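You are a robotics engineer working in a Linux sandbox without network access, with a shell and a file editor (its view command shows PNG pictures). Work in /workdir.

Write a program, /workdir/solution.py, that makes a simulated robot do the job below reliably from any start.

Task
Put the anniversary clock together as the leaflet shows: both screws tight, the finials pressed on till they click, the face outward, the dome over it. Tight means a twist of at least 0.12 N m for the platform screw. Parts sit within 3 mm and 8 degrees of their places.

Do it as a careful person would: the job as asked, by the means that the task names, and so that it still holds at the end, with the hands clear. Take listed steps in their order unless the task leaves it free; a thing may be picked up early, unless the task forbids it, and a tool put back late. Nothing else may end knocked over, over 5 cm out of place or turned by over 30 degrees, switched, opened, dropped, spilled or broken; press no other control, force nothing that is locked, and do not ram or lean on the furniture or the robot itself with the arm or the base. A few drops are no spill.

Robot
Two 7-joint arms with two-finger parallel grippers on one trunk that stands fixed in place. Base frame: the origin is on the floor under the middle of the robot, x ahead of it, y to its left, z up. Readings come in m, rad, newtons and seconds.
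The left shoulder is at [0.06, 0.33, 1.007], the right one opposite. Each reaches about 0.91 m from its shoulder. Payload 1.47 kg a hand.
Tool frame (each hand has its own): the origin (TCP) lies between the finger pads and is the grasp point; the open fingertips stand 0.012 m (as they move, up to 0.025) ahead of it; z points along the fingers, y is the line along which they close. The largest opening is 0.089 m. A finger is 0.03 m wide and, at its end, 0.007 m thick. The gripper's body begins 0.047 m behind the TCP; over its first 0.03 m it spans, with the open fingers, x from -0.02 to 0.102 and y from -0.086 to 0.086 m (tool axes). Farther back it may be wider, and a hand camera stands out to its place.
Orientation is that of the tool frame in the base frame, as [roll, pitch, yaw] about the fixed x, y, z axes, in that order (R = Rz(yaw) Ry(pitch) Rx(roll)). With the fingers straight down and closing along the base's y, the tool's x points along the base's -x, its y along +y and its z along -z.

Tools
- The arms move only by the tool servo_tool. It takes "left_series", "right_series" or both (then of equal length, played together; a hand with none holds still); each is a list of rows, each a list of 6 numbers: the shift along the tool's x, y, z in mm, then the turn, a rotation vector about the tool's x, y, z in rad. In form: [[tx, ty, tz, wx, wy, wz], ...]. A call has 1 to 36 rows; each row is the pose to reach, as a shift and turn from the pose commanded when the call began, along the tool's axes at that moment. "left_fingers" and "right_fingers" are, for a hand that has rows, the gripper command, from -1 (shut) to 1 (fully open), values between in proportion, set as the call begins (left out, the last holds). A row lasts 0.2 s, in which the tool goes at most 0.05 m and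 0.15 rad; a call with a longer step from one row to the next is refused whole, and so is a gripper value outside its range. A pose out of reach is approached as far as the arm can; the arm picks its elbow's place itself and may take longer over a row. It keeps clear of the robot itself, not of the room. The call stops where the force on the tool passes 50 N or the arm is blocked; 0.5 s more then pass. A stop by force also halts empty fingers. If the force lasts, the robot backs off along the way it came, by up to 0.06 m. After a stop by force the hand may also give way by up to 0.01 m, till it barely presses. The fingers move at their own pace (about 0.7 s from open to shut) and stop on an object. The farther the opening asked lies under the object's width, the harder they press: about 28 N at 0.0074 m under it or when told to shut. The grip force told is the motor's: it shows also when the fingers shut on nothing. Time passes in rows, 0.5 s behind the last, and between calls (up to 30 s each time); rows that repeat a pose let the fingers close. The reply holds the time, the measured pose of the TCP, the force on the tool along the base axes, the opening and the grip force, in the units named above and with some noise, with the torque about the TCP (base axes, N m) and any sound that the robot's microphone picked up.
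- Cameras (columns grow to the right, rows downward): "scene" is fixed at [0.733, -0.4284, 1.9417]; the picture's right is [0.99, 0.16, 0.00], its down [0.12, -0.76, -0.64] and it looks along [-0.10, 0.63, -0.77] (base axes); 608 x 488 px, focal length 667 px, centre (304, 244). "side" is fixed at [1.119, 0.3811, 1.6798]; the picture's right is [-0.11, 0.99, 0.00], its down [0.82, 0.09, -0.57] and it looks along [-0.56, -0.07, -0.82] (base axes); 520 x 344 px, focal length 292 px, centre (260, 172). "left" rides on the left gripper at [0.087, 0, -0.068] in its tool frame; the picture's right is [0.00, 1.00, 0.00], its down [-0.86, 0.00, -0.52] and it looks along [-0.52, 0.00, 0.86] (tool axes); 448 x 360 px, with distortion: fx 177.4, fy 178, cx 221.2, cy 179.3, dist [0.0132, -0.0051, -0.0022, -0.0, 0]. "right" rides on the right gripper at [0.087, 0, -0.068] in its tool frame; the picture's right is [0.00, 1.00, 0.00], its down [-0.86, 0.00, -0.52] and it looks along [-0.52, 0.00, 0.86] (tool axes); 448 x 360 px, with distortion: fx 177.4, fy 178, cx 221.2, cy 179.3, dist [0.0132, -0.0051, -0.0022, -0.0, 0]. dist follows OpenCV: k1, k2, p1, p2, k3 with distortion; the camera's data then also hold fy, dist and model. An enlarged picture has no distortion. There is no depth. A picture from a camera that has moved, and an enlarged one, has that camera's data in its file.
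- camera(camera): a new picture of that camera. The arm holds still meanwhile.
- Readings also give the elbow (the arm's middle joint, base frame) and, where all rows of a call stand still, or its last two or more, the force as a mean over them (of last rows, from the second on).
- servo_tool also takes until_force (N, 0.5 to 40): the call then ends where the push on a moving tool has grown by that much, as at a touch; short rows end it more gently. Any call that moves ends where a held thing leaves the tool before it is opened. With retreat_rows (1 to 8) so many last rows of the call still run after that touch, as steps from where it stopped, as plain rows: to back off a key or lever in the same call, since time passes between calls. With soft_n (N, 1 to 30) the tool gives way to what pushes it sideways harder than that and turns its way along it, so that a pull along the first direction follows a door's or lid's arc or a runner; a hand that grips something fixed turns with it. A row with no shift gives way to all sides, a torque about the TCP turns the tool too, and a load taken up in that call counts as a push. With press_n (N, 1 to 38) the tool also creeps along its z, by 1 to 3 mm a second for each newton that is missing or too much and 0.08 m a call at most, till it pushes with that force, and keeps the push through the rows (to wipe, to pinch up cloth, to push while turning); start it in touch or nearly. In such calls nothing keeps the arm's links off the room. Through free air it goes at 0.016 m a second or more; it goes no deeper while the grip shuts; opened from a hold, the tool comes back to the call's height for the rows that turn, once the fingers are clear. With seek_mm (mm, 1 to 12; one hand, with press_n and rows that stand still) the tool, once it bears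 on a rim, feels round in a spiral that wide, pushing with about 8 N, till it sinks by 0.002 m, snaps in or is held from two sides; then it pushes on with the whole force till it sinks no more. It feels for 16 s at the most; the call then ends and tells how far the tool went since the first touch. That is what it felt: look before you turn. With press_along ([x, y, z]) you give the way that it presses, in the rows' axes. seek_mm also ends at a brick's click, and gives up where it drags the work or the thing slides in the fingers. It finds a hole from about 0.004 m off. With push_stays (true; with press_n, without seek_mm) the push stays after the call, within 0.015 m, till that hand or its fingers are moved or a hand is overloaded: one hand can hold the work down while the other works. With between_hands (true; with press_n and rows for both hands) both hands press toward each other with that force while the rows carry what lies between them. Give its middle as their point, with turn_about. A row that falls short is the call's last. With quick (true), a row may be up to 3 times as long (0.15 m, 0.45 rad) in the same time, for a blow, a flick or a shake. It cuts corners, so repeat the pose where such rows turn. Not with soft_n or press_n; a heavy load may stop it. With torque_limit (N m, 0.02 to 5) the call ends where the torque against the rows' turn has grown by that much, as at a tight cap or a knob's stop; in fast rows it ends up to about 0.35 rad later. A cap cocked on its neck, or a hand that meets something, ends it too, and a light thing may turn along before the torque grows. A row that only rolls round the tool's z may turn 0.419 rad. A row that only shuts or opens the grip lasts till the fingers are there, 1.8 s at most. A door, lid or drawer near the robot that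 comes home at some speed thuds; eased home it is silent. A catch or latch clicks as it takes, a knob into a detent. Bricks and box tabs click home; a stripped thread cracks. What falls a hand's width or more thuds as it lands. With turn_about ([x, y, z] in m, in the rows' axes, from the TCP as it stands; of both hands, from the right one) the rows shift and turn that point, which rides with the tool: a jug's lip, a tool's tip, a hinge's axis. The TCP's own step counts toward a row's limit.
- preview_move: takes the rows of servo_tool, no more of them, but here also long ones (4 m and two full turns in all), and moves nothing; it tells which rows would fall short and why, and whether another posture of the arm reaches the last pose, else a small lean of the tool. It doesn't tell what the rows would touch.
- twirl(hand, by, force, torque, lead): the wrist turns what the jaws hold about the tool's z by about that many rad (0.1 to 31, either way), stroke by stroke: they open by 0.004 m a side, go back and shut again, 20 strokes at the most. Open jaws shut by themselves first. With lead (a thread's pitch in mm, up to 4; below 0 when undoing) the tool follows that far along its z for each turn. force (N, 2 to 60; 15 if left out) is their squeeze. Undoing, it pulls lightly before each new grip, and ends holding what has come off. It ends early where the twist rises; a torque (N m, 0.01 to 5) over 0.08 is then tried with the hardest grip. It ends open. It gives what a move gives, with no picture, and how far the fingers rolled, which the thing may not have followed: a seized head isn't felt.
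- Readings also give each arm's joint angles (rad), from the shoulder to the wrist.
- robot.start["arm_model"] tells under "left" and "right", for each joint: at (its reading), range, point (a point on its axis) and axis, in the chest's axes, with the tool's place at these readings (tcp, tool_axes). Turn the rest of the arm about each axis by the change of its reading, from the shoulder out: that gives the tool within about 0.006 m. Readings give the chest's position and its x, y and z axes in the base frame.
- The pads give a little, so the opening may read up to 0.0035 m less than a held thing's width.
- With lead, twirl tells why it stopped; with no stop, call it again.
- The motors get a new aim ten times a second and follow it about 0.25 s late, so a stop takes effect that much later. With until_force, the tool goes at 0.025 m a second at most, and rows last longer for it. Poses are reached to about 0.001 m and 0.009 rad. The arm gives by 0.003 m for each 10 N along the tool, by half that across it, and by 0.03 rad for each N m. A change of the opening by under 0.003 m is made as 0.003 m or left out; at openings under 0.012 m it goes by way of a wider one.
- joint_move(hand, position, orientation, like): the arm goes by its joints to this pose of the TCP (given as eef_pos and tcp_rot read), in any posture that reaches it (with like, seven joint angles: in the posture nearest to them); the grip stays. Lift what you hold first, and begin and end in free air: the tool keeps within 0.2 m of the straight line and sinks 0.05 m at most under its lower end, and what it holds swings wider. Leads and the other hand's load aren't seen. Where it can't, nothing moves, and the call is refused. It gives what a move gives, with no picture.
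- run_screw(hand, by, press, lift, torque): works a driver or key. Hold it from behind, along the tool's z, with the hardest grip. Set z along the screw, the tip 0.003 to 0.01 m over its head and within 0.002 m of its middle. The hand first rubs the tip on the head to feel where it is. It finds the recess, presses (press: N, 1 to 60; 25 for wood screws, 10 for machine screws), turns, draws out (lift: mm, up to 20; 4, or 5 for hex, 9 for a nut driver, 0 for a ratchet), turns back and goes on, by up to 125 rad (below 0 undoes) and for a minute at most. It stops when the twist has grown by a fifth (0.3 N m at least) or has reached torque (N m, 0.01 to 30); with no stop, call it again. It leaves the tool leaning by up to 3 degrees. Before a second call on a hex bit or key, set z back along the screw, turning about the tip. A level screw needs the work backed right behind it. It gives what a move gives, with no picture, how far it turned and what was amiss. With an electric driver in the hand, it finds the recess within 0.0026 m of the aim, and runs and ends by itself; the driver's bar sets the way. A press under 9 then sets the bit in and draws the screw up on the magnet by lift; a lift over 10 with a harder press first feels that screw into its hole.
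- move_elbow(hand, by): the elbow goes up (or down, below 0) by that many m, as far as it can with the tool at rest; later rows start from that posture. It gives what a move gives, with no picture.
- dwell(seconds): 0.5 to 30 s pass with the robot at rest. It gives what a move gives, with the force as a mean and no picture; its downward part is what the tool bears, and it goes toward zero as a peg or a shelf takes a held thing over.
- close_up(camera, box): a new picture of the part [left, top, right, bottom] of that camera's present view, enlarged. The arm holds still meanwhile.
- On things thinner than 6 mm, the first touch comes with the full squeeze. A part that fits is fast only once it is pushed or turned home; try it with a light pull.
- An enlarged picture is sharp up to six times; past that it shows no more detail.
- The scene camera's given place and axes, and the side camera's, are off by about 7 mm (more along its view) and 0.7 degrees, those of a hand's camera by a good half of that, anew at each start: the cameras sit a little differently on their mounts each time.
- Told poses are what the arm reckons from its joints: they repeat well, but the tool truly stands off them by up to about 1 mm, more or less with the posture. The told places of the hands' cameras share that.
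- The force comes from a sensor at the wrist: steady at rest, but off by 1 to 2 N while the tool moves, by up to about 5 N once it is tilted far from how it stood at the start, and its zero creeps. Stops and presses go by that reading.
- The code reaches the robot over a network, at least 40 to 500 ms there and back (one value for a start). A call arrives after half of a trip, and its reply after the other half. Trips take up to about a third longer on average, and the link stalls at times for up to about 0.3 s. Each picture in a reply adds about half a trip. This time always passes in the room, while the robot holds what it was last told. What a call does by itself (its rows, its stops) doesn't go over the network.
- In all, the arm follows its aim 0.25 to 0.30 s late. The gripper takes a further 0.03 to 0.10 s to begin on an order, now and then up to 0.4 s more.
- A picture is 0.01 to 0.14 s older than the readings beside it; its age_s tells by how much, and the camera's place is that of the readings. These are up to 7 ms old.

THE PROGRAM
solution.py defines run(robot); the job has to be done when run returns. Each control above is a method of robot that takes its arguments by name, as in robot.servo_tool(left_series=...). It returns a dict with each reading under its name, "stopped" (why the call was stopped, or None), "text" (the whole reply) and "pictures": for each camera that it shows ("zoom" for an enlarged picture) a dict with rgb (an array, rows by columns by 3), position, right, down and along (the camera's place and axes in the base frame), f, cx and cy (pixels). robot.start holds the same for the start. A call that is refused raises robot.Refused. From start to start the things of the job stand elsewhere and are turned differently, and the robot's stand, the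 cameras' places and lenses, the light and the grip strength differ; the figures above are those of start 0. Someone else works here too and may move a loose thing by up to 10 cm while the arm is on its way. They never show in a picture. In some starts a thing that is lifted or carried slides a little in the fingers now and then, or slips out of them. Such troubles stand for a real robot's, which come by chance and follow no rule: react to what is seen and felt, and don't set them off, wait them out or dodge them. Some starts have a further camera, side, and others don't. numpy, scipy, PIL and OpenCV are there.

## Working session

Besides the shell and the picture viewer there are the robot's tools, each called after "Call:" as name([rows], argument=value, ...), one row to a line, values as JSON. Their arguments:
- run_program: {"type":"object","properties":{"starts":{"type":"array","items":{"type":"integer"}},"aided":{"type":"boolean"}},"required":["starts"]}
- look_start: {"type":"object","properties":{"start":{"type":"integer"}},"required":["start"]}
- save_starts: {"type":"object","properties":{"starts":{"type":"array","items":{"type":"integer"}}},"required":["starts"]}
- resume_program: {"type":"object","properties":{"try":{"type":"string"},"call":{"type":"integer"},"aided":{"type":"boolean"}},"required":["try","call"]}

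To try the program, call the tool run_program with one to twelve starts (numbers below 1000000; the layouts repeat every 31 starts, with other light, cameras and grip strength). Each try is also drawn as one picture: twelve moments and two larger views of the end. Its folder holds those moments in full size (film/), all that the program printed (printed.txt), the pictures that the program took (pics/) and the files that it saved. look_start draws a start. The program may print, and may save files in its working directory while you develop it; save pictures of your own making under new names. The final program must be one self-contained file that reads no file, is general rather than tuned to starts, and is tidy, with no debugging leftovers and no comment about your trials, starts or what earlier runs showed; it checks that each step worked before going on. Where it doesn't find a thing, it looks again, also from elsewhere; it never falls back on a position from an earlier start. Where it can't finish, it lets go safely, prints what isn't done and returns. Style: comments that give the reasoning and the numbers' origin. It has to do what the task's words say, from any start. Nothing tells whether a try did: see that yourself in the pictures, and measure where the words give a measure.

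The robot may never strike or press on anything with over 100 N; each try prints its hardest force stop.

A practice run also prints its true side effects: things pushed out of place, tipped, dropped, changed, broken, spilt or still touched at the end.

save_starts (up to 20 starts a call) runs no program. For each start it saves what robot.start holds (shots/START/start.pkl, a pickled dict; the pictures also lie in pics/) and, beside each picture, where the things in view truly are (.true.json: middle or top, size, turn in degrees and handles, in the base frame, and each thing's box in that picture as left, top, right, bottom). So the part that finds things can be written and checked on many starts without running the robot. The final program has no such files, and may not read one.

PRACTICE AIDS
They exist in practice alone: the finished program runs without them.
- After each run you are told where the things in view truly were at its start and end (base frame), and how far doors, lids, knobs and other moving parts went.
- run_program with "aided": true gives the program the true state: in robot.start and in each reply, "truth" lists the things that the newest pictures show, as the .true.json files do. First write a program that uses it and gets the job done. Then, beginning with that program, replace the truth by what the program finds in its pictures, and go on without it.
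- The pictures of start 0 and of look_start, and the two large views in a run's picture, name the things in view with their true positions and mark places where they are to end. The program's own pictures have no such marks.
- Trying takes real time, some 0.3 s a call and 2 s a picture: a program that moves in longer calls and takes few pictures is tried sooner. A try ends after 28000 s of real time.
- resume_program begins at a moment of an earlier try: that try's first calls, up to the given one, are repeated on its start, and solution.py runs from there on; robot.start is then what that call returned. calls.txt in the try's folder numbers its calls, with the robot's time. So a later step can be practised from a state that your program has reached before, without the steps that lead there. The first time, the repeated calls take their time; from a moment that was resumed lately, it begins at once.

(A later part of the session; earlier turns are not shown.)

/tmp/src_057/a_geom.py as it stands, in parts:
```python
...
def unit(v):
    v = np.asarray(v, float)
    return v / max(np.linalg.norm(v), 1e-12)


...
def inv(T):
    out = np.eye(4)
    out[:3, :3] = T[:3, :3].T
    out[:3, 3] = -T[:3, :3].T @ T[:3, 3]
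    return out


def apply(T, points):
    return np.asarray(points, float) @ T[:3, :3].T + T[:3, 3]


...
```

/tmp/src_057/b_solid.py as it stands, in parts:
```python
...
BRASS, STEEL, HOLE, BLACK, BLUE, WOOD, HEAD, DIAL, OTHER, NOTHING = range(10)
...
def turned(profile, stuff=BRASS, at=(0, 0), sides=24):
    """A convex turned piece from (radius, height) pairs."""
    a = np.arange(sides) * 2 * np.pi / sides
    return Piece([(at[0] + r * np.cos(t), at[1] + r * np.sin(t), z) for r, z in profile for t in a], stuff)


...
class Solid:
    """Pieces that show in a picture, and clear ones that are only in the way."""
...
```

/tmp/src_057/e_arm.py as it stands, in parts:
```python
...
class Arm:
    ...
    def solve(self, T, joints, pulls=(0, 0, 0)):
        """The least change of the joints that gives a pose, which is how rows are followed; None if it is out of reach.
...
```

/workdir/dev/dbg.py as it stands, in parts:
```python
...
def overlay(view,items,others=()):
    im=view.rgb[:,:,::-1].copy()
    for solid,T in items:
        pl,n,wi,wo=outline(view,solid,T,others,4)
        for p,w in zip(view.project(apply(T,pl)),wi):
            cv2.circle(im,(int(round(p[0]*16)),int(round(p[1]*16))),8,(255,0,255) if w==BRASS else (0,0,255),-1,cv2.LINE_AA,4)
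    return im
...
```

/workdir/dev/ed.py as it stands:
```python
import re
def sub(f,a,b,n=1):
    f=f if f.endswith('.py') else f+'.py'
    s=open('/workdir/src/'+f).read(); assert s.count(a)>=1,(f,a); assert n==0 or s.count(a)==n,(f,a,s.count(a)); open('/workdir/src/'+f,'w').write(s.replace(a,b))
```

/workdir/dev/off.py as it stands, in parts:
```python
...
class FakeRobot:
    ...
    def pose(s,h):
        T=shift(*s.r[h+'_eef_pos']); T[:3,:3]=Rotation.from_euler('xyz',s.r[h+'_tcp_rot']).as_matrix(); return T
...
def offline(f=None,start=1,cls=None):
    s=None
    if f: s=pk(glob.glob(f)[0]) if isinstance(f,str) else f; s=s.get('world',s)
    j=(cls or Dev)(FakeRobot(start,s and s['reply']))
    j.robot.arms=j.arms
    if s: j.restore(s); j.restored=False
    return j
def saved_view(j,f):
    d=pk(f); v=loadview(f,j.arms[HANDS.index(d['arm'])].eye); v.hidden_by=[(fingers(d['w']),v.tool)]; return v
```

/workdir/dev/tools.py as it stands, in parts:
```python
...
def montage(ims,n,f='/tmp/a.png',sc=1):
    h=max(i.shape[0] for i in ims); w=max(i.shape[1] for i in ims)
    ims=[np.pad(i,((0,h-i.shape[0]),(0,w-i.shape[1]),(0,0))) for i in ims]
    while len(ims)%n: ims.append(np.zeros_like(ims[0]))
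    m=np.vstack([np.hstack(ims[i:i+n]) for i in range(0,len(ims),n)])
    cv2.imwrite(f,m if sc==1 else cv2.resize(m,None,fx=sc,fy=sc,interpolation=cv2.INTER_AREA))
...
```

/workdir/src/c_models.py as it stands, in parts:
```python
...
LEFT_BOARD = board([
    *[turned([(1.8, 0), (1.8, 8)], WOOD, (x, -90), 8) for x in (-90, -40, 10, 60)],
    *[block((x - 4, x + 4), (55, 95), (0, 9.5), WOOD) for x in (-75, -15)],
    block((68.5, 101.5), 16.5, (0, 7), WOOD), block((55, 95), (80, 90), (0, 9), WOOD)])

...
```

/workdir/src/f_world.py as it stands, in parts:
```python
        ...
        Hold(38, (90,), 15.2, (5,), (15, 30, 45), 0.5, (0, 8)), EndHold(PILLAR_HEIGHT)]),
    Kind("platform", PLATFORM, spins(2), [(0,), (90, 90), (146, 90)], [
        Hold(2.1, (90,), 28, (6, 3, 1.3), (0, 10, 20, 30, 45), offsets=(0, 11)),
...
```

```bash
cd /workdir; cat dev/lg3.sh; cat dev/dbg.py; cat dev/off.py; cat dev/t8.py; ls runs/057_start3 | head -30; ls runs | tail -12
```

```text
#!/bin/bash
# lg3.sh RUN from to [skip]
awk -v a=$2 -v b=$3 '{ if (match($0,/^ *#[0-9]+/)) {s=substr($0,RSTART,RLENGTH); gsub(/[ #]/,"",s); n=s+0} if (n>=a && n<=b) print }' /workdir/runs/$1/log.txt | grep -v " jm \|^      \|base turn\|step fit\|without\|line up\|twirl {${4:+\|$4}" | sed 's/  */ /g; s/\[.work., //; s/ t=[0-9]*//' | awk '/ plan /{p=$0; next} {if(p!=""){print p; p=""} print}' | cut -c1-${W:-120}
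import pickle, time, traceback
np.set_printoptions(suppress=True, linewidth=200, precision=2)
NAMES={'clock base':'base','pendulum':'pendulum','pendulum weight':'weight','pillar':'pillar','platform':'platform','clock movement':'movement','clock face':'face','clear dome':'dome','platform screw':'screw','finial':'finial','stubby screwdriver':'screwdriver'}
def overlay(view,items,others=()):
    im=view.rgb[:,:,::-1].copy()
    for solid,T in items:
        pl,n,wi,wo=outline(view,solid,T,others,4)
        for p,w in zip(view.project(apply(T,pl)),wi):
            cv2.circle(im,(int(round(p[0]*16)),int(round(p[1]*16))),8,(255,0,255) if w==BRASS else (0,0,255),-1,cv2.LINE_AA,4)
    return im
LOG=open('log.txt','a') if not globals().get('OFFLINE') else None
def log(*a):
    if LOG: print(*a,file=LOG,flush=True)
    elif globals().get('VERBOSE',1): print(*a)
QL=[]
class Counted:
    def __init__(s,r): s.r=r; s.n=globals().get('CALL0',0); s.start=r.start; s.Refused=r.Refused; s.truth=r.start.get('truth'); s.last=r.start
    def __getattr__(s,k):
        f=getattr(s.r,k)
        def g(**a):
            s.n+=1
            try: out=f(**a)
            except s.Refused as e:
                h=a.get('hand','left'); log('   #%d REFUSED'%s.n,k,e,np.array(a.get('like',0)),'from',s.last[h+'_joint angles'],np.array(a.get('position',0)),'other',s.last[HANDS[h=='left']+'_eef_pos']); raise
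            if out.get('truth'): s.truth=out['truth']
            if k=='joint_move':
                h=a['hand']; d=np.array(out[h+'_joint angles'])-a['like']; log('   #%d jm'%s.n,h,'dt %.1f'%(out['t']-s.last['t']),'dq %.2f'%np.abs(np.array(a['like'])-s.last[h+'_joint angles']).max(),'dp %.2f'%norm(np.array(a['position'])-s.last[h+'_eef_pos']),'miss %.2f %.1f'%(norm(d),1000*norm(np.array(a['position'])-out[h+'_eef_pos'])),np.array(a['like']).round(1),out['stopped'] or '',out.get('heard') or '')
            elif k not in('close_up','servo_tool','camera','dwell'): log('   #%d'%s.n,k,a,'->',{q:v for q,v in out.items() if not q.startswith(('left','right','chest','text','pictures','truth'))})
            elif out.get('heard') or (out.get('stopped') and 'until_force' not in a): log('   #%d'%s.n,k,'heard',out.get('heard'),'stopped',out.get('stopped'))
            if any('out of reach' in q for q in out) or 'blocked' in str(out.get('stopped')):
                h=a.get('hand') or ('left' if 'left_series' in a else 'right')
                log('   #%d SHORT'%s.n,h,'pos',out[h+'_eef_pos'],'rot',out[h+'_tcp_rot'],'q',out[h+'_joint angles'],'elbow',out[h+'_elbow'],'rows',len(a.get(h+'_series',[])),np.round(a.get(h+'_series',[[0]])[-1],2),'from',s.last[h+'_eef_pos'],s.last[h+'_tcp_rot'],s.last[h+'_joint angles'])
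            if k in('servo_tool','joint_move','twirl','move_elbow'):
                h=a.get('hand') or ('left' if 'left_series' in a else 'right')
                QL.append((s.n,h,k,a.get(h+'_series'),*[[r[h+'_'+x] for x in('eef_pos','tcp_rot','joint angles','elbow')] for r in(s.last,out)]))
                if len(QL)%20==0: pickle.dump(QL,open('q.pkl','wb'))
            if 'left_eef_pos' in out: s.last=out
            return out
        return g
class Noting:
    def dump(self,f,v,**k): pickle.dump(dict(rgb=v.rgb,f=v.f,c=v.centre,told=v.told,off=v.eye.offset,red=v.eye.table_red,arm=[x.name for x in self.arms if x.eye is v.eye][0],w=[x.opening for x in self.arms if x.eye is v.eye][0],world=self.state(),**k),open(f+'.pkl','wb'))
    def note(self,tag,*a):
        if tag=='survey':
            for k,v in enumerate(a[0]):
                cv2.imwrite('n%04d_pan%d.jpg'%(self.robot.n,k),overlay(v,[t.placed for t in self.world.things]))
                if globals().get('KEEP'): self.dump('n%04d_pan%d'%(self.robot.n,k),v)
            a=['table %.4f'%self.world.table]+['\n      %s %s t%.0f'%(p.kind.name,(p.middle*1000).round(0),np.degrees(angle(p.pose[:3,2],UP))) for p in self.world.parts if not p.host]
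        if tag=='step' and self.base and LOG: self.save(''.join(c for c in a[0].replace('fit the','').replace('to go','') if c.isalnum()))
        if len(a)>=3 and isinstance(a[0],Thing):
            th,T,views=a[:3]; nm=th.kind.name if th.kind else 'bit'
            others=self.world.near(th.middle,th.solid.radius+.06,[th]+[x.held[0] for x in self.arms if x.held]) if th.kind else ()
            for k,v in enumerate(views):
                f='n%04d_%s_%s%d'%(self.robot.n,tag.replace(' ',''),nm,k)
                cv2.imwrite(f+'.jpg',overlay(v,[(th.solid,T)],others))
                if globals().get('KEEP'): self.dump(f,v,T=T,T0=th.pose,name=nm,held=[(x.held[0].kind.name,x.held[1]) for x in self.arms if x.held])
            a=(nm,(apply(T,th.solid.middle)*1000).round(1),'tilt %.1f'%np.degrees(angle(T[:3,2],UP)))+a[3:]
        log('#%d t=%.0f'%(self.robot.n,self.link.reply['t']),tag,*[round(float(x),4) if isinstance(x,float) else x for x in a])
    def free_hands(self):
        import sys
        if sys.exc_info()[1]: log('TROUBLE',sys.exc_info()[1],[f.name for f in traceback.extract_tb(sys.exc_info()[2])]); self.ntroubles=getattr(self,'ntroubles',0)+1
        super().free_hands()
        if getattr(self,'ntroubles',0)>=globals().get('MAXT',99): self.TRIES=0
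    def state(self):
        P=self.world.parts; W=self.world
        return dict(n=self.robot.n,table=W.table,top=W.top,boards=[b.pose for b in W.boards],scenery=[b.pose for b in W.scenery],parts=[(p.kind.name,p.pose,P.index(p.host) if p.host else None) for p in P],
          seats=[(P.index(s.thing) if s.thing else None,s.snug,s.tight) for s in self.seats],cradle=self.cradle,eyes=[(a.eye.offset,a.eye.table_red) for a in self.arms],
          lens={h:{k:self.lens[h][k] for k in('f','cx','cy')} for h in HANDS},arm_model=self.robot.start['arm_model'],reply={k:v for k,v in self.link.reply.items() if k not in('pictures','text','truth','arm_model')})
    def save(self,name): pickle.dump(self.state(),open('s%04d_%s.pkl'%(self.robot.n,name),'wb'))
    def restore(self,s):
        W=self.world=World(s['table']); W.top=s['top']; W.boards=[Thing(b,T) for b,T in zip((LEFT_BOARD,RIGHT_BOARD),s['boards'])]; W.scenery=[Thing(LEAFLET,T) for T in s['scenery']]
        P=W.parts=[part(n,T) for n,T,h in s['parts']]
        for p,(n,T,h) in zip(P,s['parts']): p.host=None if h is None else P[h]
        for q,(i,a,b) in zip(self.seats,s['seats']): q.thing=None if i is None else P[i]; q.snug,q.tight=a,b
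        self.base=next(p for p in P if p.kind.name=='base'); self.cradle=s['cradle']; self.vantages={k:[] for k in range(3)}
        for a,(o,g) in zip(self.arms,s['eyes']): a.eye.offset,a.eye.table_red=o,g
        self.restored=True; self.settle_in()
    def survey(self,afresh=False):
        if getattr(self,'restored',False): self.restored=False
        else: super().survey(afresh)
class Dev(Noting,Job): pass
def begin(cls,robot):
    r=Counted(robot); s=min(map(pickle.loads,STATE),key=lambda s:sum(norm(np.array(s['reply'][h+'_eef_pos'])-robot.start[h+'_eef_pos']) for h in HANDS)) if 'STATE' in globals() else None
    if s: r.n=globals().get("CALL0",s["n"]); r.start=dict(r.start); r.start['arm_model']=s['arm_model']; r.start['pictures']={h:dict(s['lens'][h],rgb=np.zeros((360,448,3),np.uint8)) for h in HANDS}
    j=cls(r); j.seats=[q for q in j.seats if q.kind.name not in globals().get('SKIP',())]
    if s: j.restore(s)
    return j
def run(robot):
    t0=time.time(); j=begin(Dev,robot)
    try: j.work()
    except Exception: print(traceback.format_exc()[-200:]); log(traceback.format_exc())
    try: j.finish()
    except Exception: log(traceback.format_exc())
    pickle.dump(QL,open('q.pkl','wb')); print('calls',j.robot.n,'t %.0f real %.0f'%(j.link.reply['t'],time.time()-t0))
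OFFLINE=1
exec(open('/workdir/dev/tools.py').read()); load(); exec(open('/workdir/dev/dbg.py').read().replace('def overlay','def overlay2').replace('overlay(v','overlay2(v'))
class FakeRobot:
    """goes wherever it is told; no contacts"""
    Refused=RuntimeError
    def __init__(s,start=1,reply=None):
        s.start=pk('/workdir/shots/%d/start.pkl'%start); s.start.update(reply or {}); s.n=0; s.r={k:v for k,v in s.start.items() if k!='pictures'}; s.r['stopped']=None; s.rows=0
    def pose(s,h):
        T=shift(*s.r[h+'_eef_pos']); T[:3,:3]=Rotation.from_euler('xyz',s.r[h+'_tcp_rot']).as_matrix(); return T
    def servo_tool(s,**a):
        s.n+=1; s.r=dict(s.r)
        for h in HANDS:
            if h+'_series' in a:
                rows=np.array(a[h+'_series']); assert 1<=len(rows)<=36; s.rows+=len(rows); P=[np.eye(4)]+[from_row(r*[MM,MM,MM,1,1,1]) for r in rows]
                for A,B in zip(P,P[1:]): d=to_row(inv(A)@B); assert norm(d[:3])<.05 and norm(d[3:])<.15,d
                T=s.pose(h)@P[-1]; s.r[h+'_eef_pos']=T[:3,3]; s.r[h+'_tcp_rot']=Rotation.from_matrix(T[:3,:3]).as_euler('xyz')
                arm=s.arms[HANDS.index(h)]; q=np.array(s.r[h+'_joint angles']); T0=T@inv(P[-1])
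                for X in P[1:]:
                    q=arm.solve(T0@X,q); assert q is not None,'row out of reach'
                s.r[h+'_joint angles']=q; s.r[h+'_elbow']=arm.chain(q)[1][3]
                if h+'_fingers' in a: s.r[h+'_gripper_width']=.0445*(1+a[h+'_fingers'])
        return s.r
    def joint_move(s,hand,position,orientation,like):
        s.n+=1; s.r=dict(s.r); s.r.update({hand+'_eef_pos':position,hand+'_tcp_rot':orientation,hand+'_joint angles':like,hand+'_elbow':s.arms[HANDS.index(hand)].chain(np.array(like))[1][3]}); return s.r
def offline(f=None,start=1,cls=None):
    s=None
    if f: s=pk(glob.glob(f)[0]) if isinstance(f,str) else f; s=s.get('world',s)
    j=(cls or Dev)(FakeRobot(start,s and s['reply']))
    j.robot.arms=j.arms
    if s: j.restore(s); j.restored=False
    return j
def saved_view(j,f):
    d=pk(f); v=loadview(f,j.arms[HANDS.index(d['arm'])].eye); v.hidden_by=[(fingers(d['w']),v.tool)]; return v
# offline planning over saved survey states
import warnings; warnings.simplefilter('ignore')
import os
exec(open('/workdir/dev/off.py').read()); VERBOSE=0
tilt=lambda T:np.degrees(angle(T[:3,2],UP))
class P(Dev):
    def note(j,*a):
        if a[0]=="meeting": print(" meet",a[1].round(),a[2].round(1),"%.1f"%a[3],end="")
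    def examine(j,arm,thing):
        T=j.vantage(arm,thing.middle,thing.solid.radius); j.travel(arm,T,opening=FULL_OPENING); return []
    def pick(j,plan,views):
        j.last=plan; G=plan.taken@plan.grip.pose; j.travel(plan.arm,backed(G,.04),G,backed(G,.04),opening=plan.grip.width+plan.spare+.01); plan.arm.grip(plan.grip.width); plan.arm.held=plan.thing,inv(plan.grip.pose); plan.arm.plan=plan
    def sight_blade(j,arm): pass
    def feel_hold(j,arm): pass
    def sight_offer(j,plan,pose): print(' FLIP',end=''); return pose
    def grasp(j,plan,pose):
        plan.arm.go(pose@plan.grip.pose); plan.arm.grip(plan.grip.width); plan.arm.held=plan.thing,inv(plan.grip.pose); plan.arm.plan=plan
    def carry(j,arm,pose,h):
        G=pose@inv(arm.held[1]); j.travel(arm,raised(G,h),G,raised(G,.04)); arm.held=None
    def set_down(j,arm,pose,look=True):
        p=j.last; th=p.thing; j.carry(arm,pose,.03)
        if th.solid is SCREWDRIVER and pose is p.taken: return
        print(' %s %s%.1f(t%.0f>%.0f h%.0f %s)'%(th.kind.name[:6],arm.name[0],p.cost,tilt(th.pose),tilt(pose),1000*(apply(pose,th.solid.points)[:,2].min()-j.world.ground(pose[:3,3])),(pose[:2,3]*1000).round()),end='')
        th.pose=pose; m=th.middle
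        if p.grip.rough: print('ROUGH',end='')
        if th.solid is WEIGHT: th.pose=raised(pose,j.world.ground(m)-apply(pose,th.solid.points)[:,2].min())
    def insert(j,arm,seat):
        p=j.last; j.carry(arm,p.put,seat.clear+.025)
        if p.cost>3: print(' %s %s%.1f'%(seat.kind.name[:4],arm.name[0],p.cost),end='')
        p.thing.pose=raised(p.put,-seat.release); p.thing.host=j.host(seat); seat.thing=p.thing
    def measure_host(j,*a): pass
    def aim_at(j,*a): pass
    def search_seats(j,*a): pass
    def press_home(j,seat): seat.snug=True
    def run_down(j,seat): seat.snug=True
    def drive(j,arm,seat,start):
        if seat is j.screws[0]: print(' drv %s%.1f'%(arm.name[0],j.last.cost),end='')
        held=arm.held; j.carry(arm,start,.04); arm.held=held; seat.tight=True
_route=route
def route(arm,room,goal,opening):
    try: return _route(arm,room,goal,opening)
    except Trouble:
        print('\n  ROUTE',arm.name,'held',arm.held and arm.held[0].kind.name,[f.name for f in traceback.extract_stack()[-6:-2]])
        for T,q in((arm.pose,arm.reading('joint angles')),(goal,arm.posture(goal))):
            o=[]
            for h in np.arange(0,.3,.02):
                q=None if q is None else arm.solve(raised(T,h),q); o.append('%.0f%s'%(1000*room.free(arm,raised(T,h),opening),'x' if q is None else ''))
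            print('   ',(T[:3,3]*1000).round(),'z',T[:3,2],'tw %.1f'%arm.twist(T),'q',arm.posture(T),' '.join(o))
        raise
def sim(j,skip=()):
    if os.environ.get("UPTO"): j.seats=j.seats[:int(os.environ["UPTO"])]
    out=[]
    for words,act in iter(lambda:next(j.undone(),None),None):
        out.append(words)
        if out.count(words)>5: print(' LOOP',words,end=''); return
        try: act()
        except Trouble as t:
            for a in j.arms: a.held=None
            print(' **%s: %s**'%(words,t),end=''); pickle.dump(j.state(),open('/tmp/fail_%d_%s.pkl'%(s,words.split()[2]),'wb'))
            if 'tighten' in words:
                for q in j.screws: q.tight=True
                continue
            if 'fit' not in words: return
            seat=act.args[0][0]; L=j.loose(seat.kind); th=L[0] if L else part(seat.kind.name,np.eye(4)); print((th.middle*1000).round(),'t%.0f'%tilt(th.pose),end='')
            th.pose=j.goal(seat); th.host=j.host(seat); seat.thing=th
def with_truth_rest(j,s):
    for p in j.world.parts:
        x=min([x for x in truth(s) if NAMES.get(x['name'])==p.kind.name],key=lambda x:norm(p.middle-x['centre']),default=None)
        if not x or p.solid is SCREWDRIVER or norm(p.middle-x['centre'])>.015: continue
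        if p.kind.name=='screw' and x['tilt'] in(0,180): p.pose=shift(*x['centre'][:2],j.world.ground(x['centre']))@p.kind.rests[2*bool(x['tilt'])]
        elif x['tilt']==0: p.pose=upright(p.pose); p.pose=shift(*(np.array(x['centre'])-p.middle)*[0,0,1])@p.pose if p.kind.name in('face','platform') else p.pose
if __name__=='__main__':
  for s in map(int,sys.argv[1:]):
    j=offline('/workdir/dev/states/%d.pkl'%s,s,P); with_truth_rest(j,s); t0=time.time(); print(s,end=':'); sim(j); print('  %.0fs'%(time.time()-t0),flush=True)
calls.txt
film
film.png
log.txt
n0106_pan0.jpg
n0106_pan0.pkl
n0106_pan1.jpg
n0106_pan1.pkl
n0106_pan2.jpg
n0106_pan2.pkl
n0106_pan3.jpg
n0106_pan3.pkl
n0106_pan4.jpg
n0106_pan4.pkl
n0106_pan5.jpg
n0106_pan5.pkl
n0122_baseturn_bit0.jpg
n0122_baseturn_bit0.pkl
n0122_baseturn_bit1.jpg
n0122_baseturn_bit1.pkl
n0122_baseturn_bit2.jpg
n0122_baseturn_bit2.pkl
n0146_examine_pendulum0.jpg
n0146_examine_pendulum0.pkl
n0146_examine_pendulum1.jpg
n0146_examine_pendulum1.pkl
n0150_lastlook_pendulum0.jpg
n0150_lastlook_pendulum0.pkl
n0159_inhand_pendulum0.jpg
n0159_inhand_pendulum0.pkl
056_start17
056_start19
056_start2
056_start9
057_start0
057_start1
057_start10
057_start12
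057_start17
057_start2
057_start3
057_start5
```

```bash
cd /workdir; W=130 dev/lg3.sh 057_start12 0 9999 "host\|in hand\|lowered\|confirm\|grip\|last look" | tail -60; ls runs/057_start12 | grep -i platform | grep jpg
```

```text
#121 bases [ 0.05 -0.55 0.21] 3 [array([ 2.89, 3.94, -9.81, -0.3 , 1. , -0.75]), array([-3.6 , -1.53, 3.83, -8.54, 4.51, 6.76])]
#121 plan pendulum left 0.0052 left 0.1005 direct [ 0. 0. 62.94 -1202.24 -2902.45 0. ]
#132 examine pendulum [672.7 276.2 788.5] tilt 11.7 0.0457
#137 examine pendulum [665.3 272.8 782. ] tilt 15.4 0.029
TROUBLE the pendulum is not where it was 'bring', 'take', 'examine']
#226 survey table 0.7402 
#242 plan pendulum left 0.0052 left 0.2019 direct [ 0. -0. 62.94 -2221.44 -2221.44 0. ]
#251 examine pendulum [608.5 298.6 778.4] tilt 23.3 0.8924
#276 plan weight right 0.632 left 6.2882 staged [ -1.37 0. 21.54 -0. -1832.6 -0. ]
#286 examine weight [687.3 539.6 748.3] tilt 0.0 0.7951
#311 plan weight left 0.7702 left 5.8383 staged [ 16.9 0. 19.49 -0. -1570.8 -0. ]
#320 examine weight [537. 497.6 748. ] tilt 0.0 0.914
#345 plan weight left 0.7692 left 1.9624 direct [ 10.4 0. 28.81 0. 3001.97 0. ]
#353 examine weight [562.9 277.4 756.5] tilt 1.6 0.9032
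#377 plan weight left 1.891 left 2.0533 direct [ -9. 0. 27.39 -0. -3141.59 -0. ]
#386 examine weight [649.7 363.5 755.9] tilt 0.0 0.8925
#413 plan pillar left 0.1658 left 0.1889 direct [ 0. 0. 72.78 -0. -3141.59 -0. ]
#422 examine pillar [659.9 420.1 780.8] tilt 0.0 0.7014
#444 plan pillar left 0.4753 left 0.4825 direct [ 0. 0. 72.78 -0. -3141.59 -0. ]
#453 examine pillar [660.1 480.2 780.8] tilt 0.0 0.6384
#453 plan pillar left 0.4753 left 0.4811 direct [ 0. 0. 72.78 -0. -3141.59 -0. ]
#483 mark bit [668.8 32.4 835.5] tilt 0.0 0.8088 [-0.07 0.06 -0. ]
#485 mark bit [642.3 112.2 835.5] tilt 0.0 0.9333 [-0.31 0.08 0. ]
#485 plan platform left 0.0688 None inf staged None
#494 pins 0.6667
#494 examine platform [813.2 461.5 757.1] tilt 13.3 0.8063
#494 plan platform left 0.0688 left 2.5925 direct [ -12.05 0. 23.59 0. 2617.99 0. ]
TROUBLE the platform slipped out of the left hand 'bring', 'insert', 'travel', 'cross_over', 'swing_to', 'use']
#594 survey table 0.7402 
#619 mark bit [668.8 32.5 835.5] tilt 0.0 0.7941 [-0.14 0.01 -0. ]
#621 mark bit [642.4 112.2 835.5] tilt 0.0 0.9111 [-0.12 -0.02 -0. ]
#621 plan platform left 0.0693 left 11.3489 staged [ -9. -8.14 14.04 -560.49 -386.75 534.52]
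#629 pins 0.0303
#629 examine platform [789.3 354.8 754.1] tilt 147.8 0.7452
#629 plan platform left 0.0693 left 10.4408 staged [ 8.6 -0.34 19.65 -569.4 -271.32 11.35]
#643 set down True [-0.21 0.25 11.1 ]
#651 mark bit [668.8 32.6 835.5] tilt 0.1 0.7794 [-0.11 0.01 -0. ]
#653 mark bit [642.3 112.4 835.5] tilt 0.1 0.9545 [-0.15 0.16 0. ]
#653 plan platform left 0.0695 left 9.7869 staged [ 0.33 -1.05 13.45 -560.7 -30.72 86.5 ]
#663 pins 0.0286
#663 examine platform [655.6 458.3 766.1] tilt 162.9 0.113
#668 pins 0.0213
#668 examine platform [657.1 458.2 764.9] tilt 164.9 0.0722
TROUBLE the platform is not where it was 'bring', 'take', 'examine']
#751 survey table 0.7402 
#776 mark bit [668.9 32.4 835.4] tilt 0.1 0.8088 [-0.09 0.07 -0. ]
#778 mark bit [642.4 112.1 835.4] tilt 0.1 0.9333 [-0.1 0.02 0. ]
#778 plan platform left 0.0698 left 9.6331 staged [ 0.03 -1. 16.04 -490.76 -2.45 8.97]
#787 pins 0.0
#787 examine platform [652.9 451.3 753. ] tilt 150.1 0.8333
#787 plan platform left 0.0698 left 9.5657 staged [ 0.02 -1.05 15.64 -521.37 -0.91 6.39]
TROUBLE the fingers met something on their way to the platform 'bring', 'take', 'pick', 'grasp']
#876 survey table 0.7402 
#900 mark bit [669. 32.4 835.4] tilt 0.1 0.7941 [-0.13 0.08 -0. ]
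#902 mark bit [642.4 112.2 835.4] tilt 0.1 0.8889 [-0.21 0.16 0. ]
#902 plan platform left 0.0701 left 9.6333 staged [ 0.05 -0.96 15.32 -472.01 -7.05 5.62]
#911 pins 0.0
#911 examine platform [654.6 453.2 752.9] tilt 150.0 0.8179
#911 plan platform left 0.0701 left 9.5683 staged [ 0.03 -1.06 15.66 -523.83 -1.63 13.24]
TROUBLE the fingers met something on their way to the platform 'bring', 'take', 'pick', 'grasp']
n0494_examine_platform0.jpg
n0494_examine_platform1.jpg
n0499_lastlook_platform0.jpg
n0629_examine_platform0.jpg
n0629_examine_platform1.jpg
n0634_lastlook_platform0.jpg
n0663_examine_platform0.jpg
n0663_examine_platform1.jpg
n0668_examine_platform0.jpg
n0668_examine_platform1.jpg
n0668_examine_platform2.jpg
n0787_examine_platform0.jpg
n0787_examine_platform1.jpg
n0791_lastlook_platform0.jpg
n0911_examine_platform0.jpg
n0911_examine_platform1.jpg
n0915_lastlook_platform0.jpg
```

```bash
cd /workdir; cat dev/mont.py; cat dev/tools.py | head -60; python dev/mont.py 3 1 runs/057_start12/n0787_examine_platform0.jpg runs/057_start12/n0787_examine_platform1.jpg runs/057_start12/n0791_lastlook_platform0.jpg runs/057_start12/n0911_examine_platform0.jpg runs/057_start12/n0911_examine_platform1.jpg runs/057_start12/n0915_lastlook_platform0.jpg
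```

```text
import sys,cv2,numpy as np,glob
# usage: mont.py ncol scale files...
n=int(sys.argv[1]); sc=float(sys.argv[2]); fs=sys.argv[3:]
ims=[cv2.imread(f) for f in fs]; h,w=ims[0].shape[:2]; h=int(h*sc); w=int(w*sc)
out=[]
for f,i in zip(fs,ims):
    s=min(w/i.shape[1],h/i.shape[0]); j=cv2.resize(i,None,fx=s,fy=s,interpolation=cv2.INTER_AREA if s<1 else cv2.INTER_CUBIC)[:h,:w]
    c=np.zeros((h,w,3),np.uint8); c[:j.shape[0],:j.shape[1]]=j
    cv2.putText(c,f.split('/')[-1][:-4],(3,12),0,0.42,(255,0,255),1); out.append(c)
while len(out)%n: out.append(np.zeros((h,w,3),np.uint8))
cv2.imwrite('/tmp/a.png',np.vstack([np.hstack(out[i:i+n]) for i in range(0,len(out),n)]))
import glob,pickle,sys,os,time
def load(names=None):
    for f in sorted(glob.glob('/workdir/src/*.py')):
        if names is None or os.path.basename(f)[0] in names: exec(compile(open(f).read(),f,'exec'),globals())
def overlay(view,items,sc=1,others=()):
    im=cv2.resize(view.rgb[:,:,::-1].copy(),None,fx=sc,fy=sc,interpolation=cv2.INTER_CUBIC)
    for solid,T in items:
        pl,n,wi,wo=outline(view,solid,T,others,3)
        for p,w in zip(view.project(apply(T,pl)),wi):
            cv2.circle(im,(int(round(((p[0]+.5)*sc-.5)*16)),int(round(((p[1]+.5)*sc-.5)*16))),8,[(255,0,255),(0,0,255),(0,255,0),(0,255,255),(0,0,255),(255,255,255)][w%6],-1,cv2.LINE_AA,4)
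    return im
def montage(ims,n,f='/tmp/a.png',sc=1):
    h=max(i.shape[0] for i in ims); w=max(i.shape[1] for i in ims)
    ims=[np.pad(i,((0,h-i.shape[0]),(0,w-i.shape[1]),(0,0))) for i in ims]
    while len(ims)%n: ims.append(np.zeros_like(ims[0]))
    m=np.vstack([np.hstack(ims[i:i+n]) for i in range(0,len(ims),n)])
    cv2.imwrite(f,m if sc==1 else cv2.resize(m,None,fx=sc,fy=sc,interpolation=cv2.INTER_AREA))
def pk(f): return pickle.load(open(f,'rb'))
def joint(models,params,groups,eyes,free,iters=6,reach0=12,fixed_eyes=False,verbose=True):
    """groups: list of [modelname, T, views, doubt, others]; fits poses, eye offsets and the free geometry params together."""
    guess=[g[1] for g in groups]; p0=dict(params)
    for it in range(iters):
        reach=int(max(3,reach0*0.6**it)); ng=len(groups); N=6*ng+6*len(eyes)+len(free)
        H=np.zeros((N,N)); gv=np.zeros(N); res=[]
        base={n:models[n](params) for n in {g[0] for g in groups}}
        pert={n:[models[n]({**params,k:params[k]+0.1}) for k in free] for n in base}
        for gi,(name,T,views,doubt,others) in enumerate(groups):
            s=slice(6*gi,6*gi+6); H[s,s]+=np.diag(1/doubt**2); gv[s]-=to_row(inv(guess[gi])@T)/doubt**2
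            for v in views:
                b=outline(v,base[name],T,others,4)
                if len(b[0])<4: continue
                off,w,J,Jc=edge_equations(v,T,b,reach)
                A=np.zeros((len(off),N)); A[:,s]=J
                if not fixed_eyes: e=eyes.index(v.eye); A[:,6*ng+6*e:6*ng+6*e+6]=Jc
                C=inv(v.pose)@T
                own=np.argmin([np.abs(p.distance(b[0]))+(p.stuff!=b[2])*1. for p in base[name].pieces],0)
                sup=lambda S:np.array([(v.pixels(apply(C,p.points))@b[1].T).max(0) for p in S.pieces])[own,np.arange(len(own))]
                s0=sup(base[name])
                for k in range(len(free)): A[:,N-len(free)+k]=(sup(pert[name][k])-s0)/0.1
                res.append(off[w>.3]); w=w/(1+(off/(0.3*reach))**2)/(0.5*reach)
                H+=A.T@(A*w[:,None]); gv+=A.T@(w*off)
        for e,eye in enumerate(eyes):
            s=slice(6*ng+6*e,6*ng+6*e+6); d=np.array([.004]*3+[.007]*3); H[s,s]+=np.diag(1/d**2)
            if not fixed_eyes: gv[s]-=to_row(eye.offset)/d**2
        for k,n in enumerate(free): i=N-len(free)+k; H[i,i]+=1; gv[i]-=params[n]-p0[n]
        x=np.linalg.solve(H,gv); sd=np.sqrt(np.diag(np.linalg.inv(H)))
        for gi,g in enumerate(groups): g[1]=g[1]@from_row(x[6*gi:6*gi+6])
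        for e,eye in enumerate(eyes): eye.offset=eye.offset@from_row(x[6*ng+6*e:6*ng+6*e+6])
        for k,n in enumerate(free): params[n]+=x[N-len(free)+k]
        r=np.concatenate(res)
    if verbose:
        print('median |res| px %.2f'%np.median(np.abs(r)),'n',len(r))
        if not fixed_eyes:
            for e,eye in enumerate(eyes): print(' eye',(to_row(eye.offset)*1000).round(2),'sd',(sd[6*ng+6*e:6*ng+6*e+6]*1000).round(2))
        print(' ',', '.join('%s=%.2f(%.2f)'%(n,params[n],sd[N-len(free)+k]) for k,n in enumerate(free)))
def hough(views,T,rs,zs,arc=1.3):
    A=np.zeros((len(zs),len(rs)))
    for v in views:
        g=cv2.GaussianBlur(np.log(v.rgb.astype(np.float32)+20),(0,0),.8); m=np.sqrt((cv2.Sobel(g,-1,1,0)**2+cv2.Sobel(g,-1,0,1)**2).sum(2)); m=np.minimum(m,.8)
        a=azimuth(apply(inv(T),v.pose[:3,3]))+np.linspace(-arc,arc,40)
```

View /tmp/a.png

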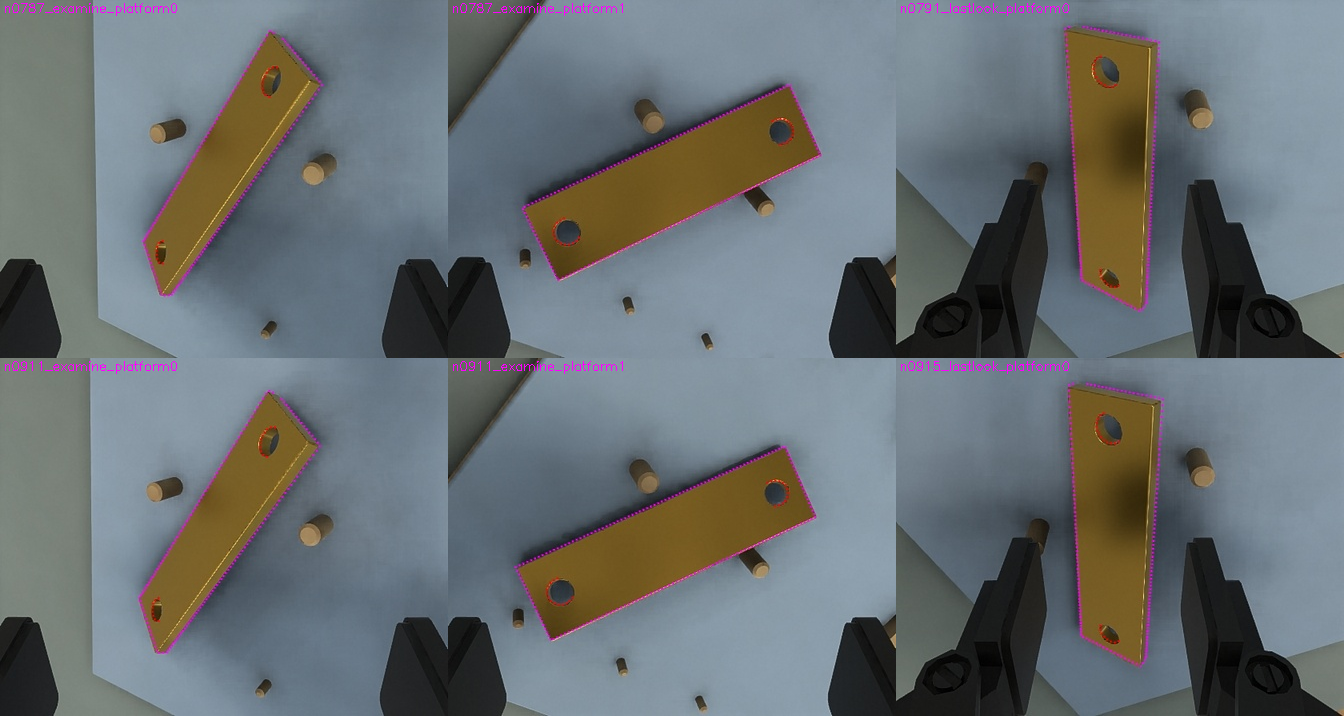

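```bash
cd /workdir; export OMP_NUM_THREADS=1 OPENBLAS_NUM_THREADS=1; cat > /tmp/p.py <<'E'
exec(open('/workdir/dev/off.py').read())
fs=['n0787_examine_platform0','n0787_examine_platform1','n0791_lastlook_platform0']
fs=['/workdir/runs/057_start12/%s.pkl'%f for f in fs]
j=offline(fs[0],12); B=j.world.boards[0].pose
V=[saved_view(j,f) for f in fs]
def tri(pix):
    A=np.zeros((3,3));b=np.zeros(3)
    for v,p in zip(V,pix):
        d=unit(v.pose[:3,:3]@np.r_[(np.array(p)-v.centre)/v.f,1]);P=np.eye(3)-np.outer(d,d);A+=P;b+=P@v.pose[:3,3]
    return apply(inv(B),np.linalg.solve(A,b))*1000
print(tri([(158,133),(654-448,123),(1202-896,118)]) , tri([(313,174),(654-448,123),(1202-896,118)]))
S=Solid([turned([(3.4,0),(3.4,14)],WOOD,(x,-20),12) for x in(-90,-30)])
montage([overlay(v,[(S,B)],1) for v in V],3)
E
python /tmp/p.py
```

```text
[-65.33 -19.92  13.42] [-46.48 -42.12 -50.96]
```

View /tmp/a.png

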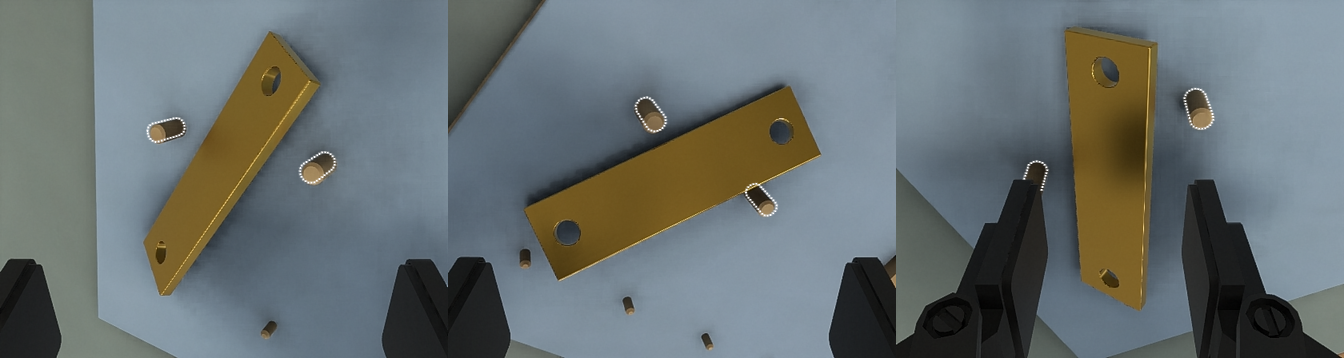

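```bash
cd /workdir; export OMP_NUM_THREADS=1 OPENBLAS_NUM_THREADS=1; python - <<'E'
exec(open('/workdir/dev/ed.py').read())
sub('c_models',"""for x in (-90, -40, 10, 60)],
""","""for x in (-90, -40, 10, 60)],
    *[turned([(3.5, 0), (3.5, 14)], WOOD, (x, -20), 12) for x in (-90, -30)],
""")
sub('f_world',"(146, 90)]","(150, 90)]")
E
for d in runs/04[4-9]* runs/05*; do n=$(grep -c " grip " $d/log.txt 2>/dev/null); echo "$(basename $d) grips=$n $(grep -h 'TROUBLE.*slipped' $d/log.txt 2>/dev/null | sed "s/TROUBLE the //; s/slipped out of the \(.\).* hand/\1/; s/\['work', //; s/'//g; s/, /,/g" | cut -c1-70 | tr '\n' '|')"; done | grep "|"; cat src/e_arm.py | sed -n 1,229p
```

```text
044_start1 grips=8 screw r bring,insert,move,go,play,use]|screw r bring,take,pick,move,go,play,use]|
044_start5 grips=4 pillar l bring,take,pick,move,go,play,use]|pillar l bring,take,pick,move,go,play,use]|
045_start12 grips=8 finial r bring,set_down,travel,cross_over,swing_to,use]|
046_start12 grips=3 finial r bring,set_down,travel,cross_over,swing_to,use]|
049_start3 grips=16 pillar l bring,insert,travel,cross_over,swing_to,use]|platform l bring,take,pick,move,go,play,use]|
054_start3 grips=14 weight l bring,insert,travel,cross_over,swing_to,use]|weight l bring,set_down,travel,cross_over,swing_to,use]|
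054_start6 grips=29 finial r bring,take,pick,move,go,play,use]|
055_start2 grips=4 screw r bring,set_down,travel,cross_over,swing_to,use]|
057_start1 grips=9 pillar l bring,insert,travel,cross_over,swing_to,use]|pillar l bring,set_down,travel,cross_over,swing_to,use]|
057_start12 grips=9 platform l bring,insert,travel,cross_over,swing_to,use]|
057_start2 grips=9 pendulum l bring,insert,travel,cross_over,swing_to,use]|pendulum l bring,take,pick,move,go,play,use]|
057_start3 grips=11 weight l bring,take,pick,move,go,play,use]|
# ---------------------------------------------------------------- the arms

UPPER_ARM, FOREARM = 0.298, 0.351
ARM_SPAN = 0.636    # shoulder to wrist with the elbow nearly straight (0.649 at the very most)
STRAIGHT_ELBOW = 0.58   # the fourth joint's angle 3 mm short of that
WRIST_LIMIT = 2.85  # the last joint stops a little short of half a turn to each side
WRIST_BACK = -0.85  # bent farther back than this, joint_move may take another posture, with the elbow swung out low
ELBOW_ASIDE = 0.9   # the third joint's angle up to which the elbow stays well above the table
STICK = 0.3 * MM    # scatter of the tool round its commanded place, as the joints stick


class Trouble(Exception):
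    """A step did not work; the caller looks again and tries anew."""


class Stuck(Trouble):
    """The arm did not get where it was to go."""


class NoWay(Stuck):
    """The arm did not set out, so nothing was touched."""


def cross(a, b):
    return np.stack([a[..., 1] * b[..., 2] - a[..., 2] * b[..., 1], a[..., 2] * b[..., 0] - a[..., 0] * b[..., 2],
                     a[..., 0] * b[..., 1] - a[..., 1] * b[..., 0]], -1)


def lengths(v):
    return np.sqrt((v * v).sum(-1))


def between(A, B, step):
    """Poses along the straight way from A to B, at most that far and 0.13 rad apart."""
    row = to_row(inv(A) @ B)
    n = int(max(norm(row[:3]) / step, norm(row[3:]) / 0.13)) + 1
    return [A @ from_row(row * k / n) for k in range(1, n + 1)]


class Arm:
    def __init__(self, link, name):
        self.link, self.name, self.eye = link, name, Eye()
        self.shoulder = np.array(link.reply["chest position"]) + [0.06, 0.33 if name == "left" else -0.33, 0]
        self.held = None    # (thing, its pose in the tool frame)
        self.plan = None    # by which it was taken
        self.gripped = None     # its pose when it was taken or had last slid; each look starts from there anew
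        self.width = 0.0    # as read when it was taken
        self.rest = None    # where it waits while the other one works
        self.rear = 0.035   # how far the elbow may go behind the shoulder
        self.aim, self.doubt = self.pose, STICK ** 2
        self.model = {key: np.array(value, float) for key, value in link.robot.start["arm_model"][name].items()}
        self.chest = shift(*link.reply["chest position"])

    def reading(self, key):
        return np.array(self.link.reply[f"{self.name}_{key}"], float)

    @property
    def pose(self):
        T = shift(*self.reading("eef_pos"))
        T[:3, :3] = Rotation.from_euler("xyz", self.reading("tcp_rot")).as_matrix()
        return T

    @property
    def opening(self):
        return float(np.clip(self.reading("gripper_width"), 0, FULL_OPENING))

    # The wrist's last two axes cross 247 mm behind the TCP, and the forearm ends 76 mm aside from there.
    def wrist(self, T):
        z = T[..., :3, 2]
        hub = T[..., :3, 3] - 0.247 * z
        aside = hub - self.shoulder
        aside = aside - z * (aside * z).sum(-1, keepdims=True)
        return hub - 0.076 * aside / np.maximum(lengths(aside), 1e-6)[..., None]

    def neutral_x(self, position, z):
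        """Where the tool's x points with the last joint at zero: away from the shoulder, swung along with z."""
        out = (position - 0.247 * z - self.shoulder) * [1, 1, 0]
        out = out / lengths(out)[..., None]
        return out - (z - UP) * ((out * z).sum(-1) / np.maximum(1 - z[..., 2], 1e-6))[..., None]

    def twist(self, T):
        z, x = T[..., :3, 2], T[..., :3, 0]
        u = self.neutral_x(T[..., :3, 3], z)
        return np.arctan2((cross(u, x) * z).sum(-1), (u * x).sum(-1))

    def strain(self, T, slack=0):
        """How awkward each pose is for this arm; infinite where it can't be taken.

        Plans keep off the limits; slack (up to 1) gives that margin back, for poses that came out a little off.
        """
        wrist, twist = self.wrist(T), np.abs(self.twist(T))
        span, out = lengths(wrist - self.shoulder), lengths((wrist - self.shoulder)[..., :2])
        inward = -(T[..., :2, 2] * (wrist - self.shoulder)[..., :2]).sum(-1) / out
        # The room behind the robot is out of sight and may be tight, so the elbow stays over the robot's own stand.
        bend = np.arccos(np.clip((UPPER_ARM ** 2 + span ** 2 - FOREARM ** 2) / (2 * UPPER_ARM * span), -1, 1))
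        back = -UPPER_ARM * np.cos(np.arctan2((wrist - self.shoulder)[..., 2], out) + bend)
        possible = ((span < ARM_SPAN + 0.008 * slack) & (out > 0.19 - 0.02 * slack) & (twist < WRIST_LIMIT + 0.1 * slack)
                    & (inward < 0.8 + 0.1 * slack) & (T[..., 2, 2] < 0.1 + 0.1 * slack) & (back < self.rear + 0.03 * slack))
        return np.where(possible, np.maximum(span - 0.6, 0) * 12 + 0.08 * twist + np.maximum(twist - 2.3, 0)
                        + np.maximum(0.26 - out, 0) * 10 + np.maximum(inward, 0), np.inf)

    def posed(self, position, z, twist):
        position, z = np.asarray(position, float), unit(z)
        return frame(position, z, self.neutral_x(position, z)) @ turn(z=twist)

    def chain(self, joints):
        """The tool's pose at these joint angles, and a point and the direction of each joint's axis."""
        T, points, axes = self.chest, [], []
        for point, axis, angle_from_model in zip(self.model["point"], self.model["axis"], joints - self.model["at"]):
            points.append(apply(T, point))
            axes.append(T[:3, :3] @ axis)
            T = T @ shift(*point) @ turn(*unit(axis) * angle_from_model) @ shift(*-point)
        x, _, z = self.model["tool_axes"]
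        return T @ frame(self.model["tcp"], z, x), np.array(points), np.array(axes)

    def solve(self, T, joints, pulls=(0, 0, 0)):
        """The least change of the joints that gives a pose, which is how rows are followed; None if it is out of reach.

        Each pull is a step that also draws the elbow up, the forearm's roll to zero and all joints off their limits.
        """
        low, high = self.model["range"].T
        low = np.where(np.arange(7) == 3, STRAIGHT_ELBOW, low)
        margin = np.minimum(np.minimum(joints - low, high - joints) - 0.02, 0.1 if any(pulls) else 0.03)
        for pull in pulls:
            tool, points, axes = self.chain(joints)
            error = np.r_[T[:3, 3] - tool[:3, 3], 0.3 * to_row(T @ inv(tool))[3:]]
            J = np.vstack([cross(axes, tool[:3, 3] - points).T, 0.3 * axes.T])
            wish = 3 * (np.clip(joints, low + 0.3, high - 0.3) - joints) - joints * [0, 0, 0.3, 0, 0.5, 0, 0]
            wish[:3] += 9 * cross(axes[:3], points[3] - points[:3])[:, 2]
            wish *= pull
            step = wish + J.T @ np.linalg.solve(J @ J.T + 1e-4 * np.eye(6), error - J @ wish)
            joints = joints + step / max(norm(step) / 0.4, 1)
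        return joints if norm(error) < 3 * MM and (np.minimum(joints - low, high - joints) > margin).all() else None

    def posture(self, T):
        """The handiest joint angles for a pose, or None."""
        out = self.wrist(T) - self.shoulder
        lean = np.arctan2(T[:3, 2] @ unit(out * [1, 1, 0]), -T[2, 2])
        mirror = self.model["axis"][0, 2]
        guess = np.array([mirror * azimuth(out), 0.5, 0, 1.8, 0, 0.8 - lean, mirror * self.twist(T)])
        guesses = [guess]
        if T[2, 2] > -0.1:    # a level hand that points sideways needs the forearm rolled a quarter turn
            guesses += [np.r_[guess[:4], 1.4 * s, 1.5, last] for s in SIDES for last in (-1.5, 1.5)]
        for guess in guesses:
            joints = self.solve(T, guess, [0.55] * 26 + [0.2] * 2 + [0] * 3)
            if joints is not None and joints[5] > WRIST_BACK and abs(joints[2]) < ELBOW_ASIDE:
                return joints
        return None

    def swing_to(self, joints):
        T = self.chain(joints)[0]
        with warnings.catch_warnings():    # at a pitch of 90 degrees any of the equal sets of angles will do
            warnings.simplefilter("ignore")
            angles = Rotation.from_matrix(T[:3, :3]).as_euler("xyz").tolist()
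        try:
            why = self.use("joint_move", hand=self.name, position=T[:3, 3].tolist(), orientation=angles, like=joints.tolist())
        except NoWay:    # rows lead the hand the same way, if not into the same posture
            why = self.go(*[self.chain(between_them)[0] for between_them in np.linspace(self.reading("joint angles"), joints, 9)[1:]])
        if why:
            raise Stuck(f"the {self.name} arm stopped: {why}")

    def play(self, poses, opening=None, **options):
        """Go through the poses. Returns why the arm stopped short, or None.

        Rows count from the commanded pose, which isn't told. The tool scatters round it, so it is carried
        on from call to call and drawn toward each reading: the more, the longer the way that led there.
        """
        poses = list(poses)
        if opening is not None:
            options[f"{self.name}_fingers"] = float(np.clip(2 * opening / FULL_OPENING - 1, -1, 1))
        while poses:
            here, doubt, rows = inv(self.aim), self.doubt, []
            while poses and len(rows) < 36:
                row = to_row(here @ poses[0])
                rows.append([float(v) for v in row * [1000, 1000, 1000, 1, 1, 1]])
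                last = poses.pop(0)
            why = self.use("servo_tool", **{f"{self.name}_series": rows}, **options)
            if why:
                return why
            off = to_row(inv(last) @ self.pose)
            if "press_n" not in options and norm(off[:3]) < 3 * MM:
                doubt += (0.003 * norm((here @ last)[:3, 3])) ** 2 + 1e-8
                trust = doubt / (doubt + STICK ** 2)
                self.aim, self.doubt = last @ from_row(off * np.repeat([trust, 0.35], 3)), (1 - trust) * doubt
        return None

    def use(self, tool, **arguments):
        why = self.link.call(tool, **arguments)
        self.aim, self.doubt = self.pose, STICK ** 2
        if self.held and "left the tool" in (why or ""):
            thing, self.held = self.held[0], None
            raise Trouble(f"the {thing.kind.name} slipped out of the {self.name} hand")
        return why

    def go(self, *stations, opening=None, step=0.04, **options):
        poses = [self.aim]
        for T in stations:
            poses += between(poses[-1], T, step)
        return self.play(poses[1:] + poses[-1:], opening, **options)

    def nudge(self, way):
        """Shift the commanded pose, however far a push holds the tool off it."""
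        row = [float(v) for v in way @ self.pose[:3, :3] / MM] + [0, 0, 0]
        self.use("servo_tool", **{f"{self.name}_series": [row, row]})

    def grip(self, opening):
        self.play([self.aim], opening)


class Link:
    """The robot, and the newest readings that it gave."""

    def __init__(self, robot):
        self.robot, self.reply, self.sounds = robot, robot.start, ""

    def call(self, tool, **arguments):
        """Run a tool that moves; returns why it ended early, or None."""
        try:
            self.reply = getattr(self.robot, tool)(**arguments)
        except self.robot.Refused as refusal:
            raise NoWay(f"{tool} was refused: {refusal}")
        self.sounds += str(self.reply.get("heard", ""))
        return self.reply["stopped"] or next((key for key in self.reply if "out of reach" in key), None)

    @property
    def clicked(self):
        return "snap" in self.sounds or "click" in self.sounds
```

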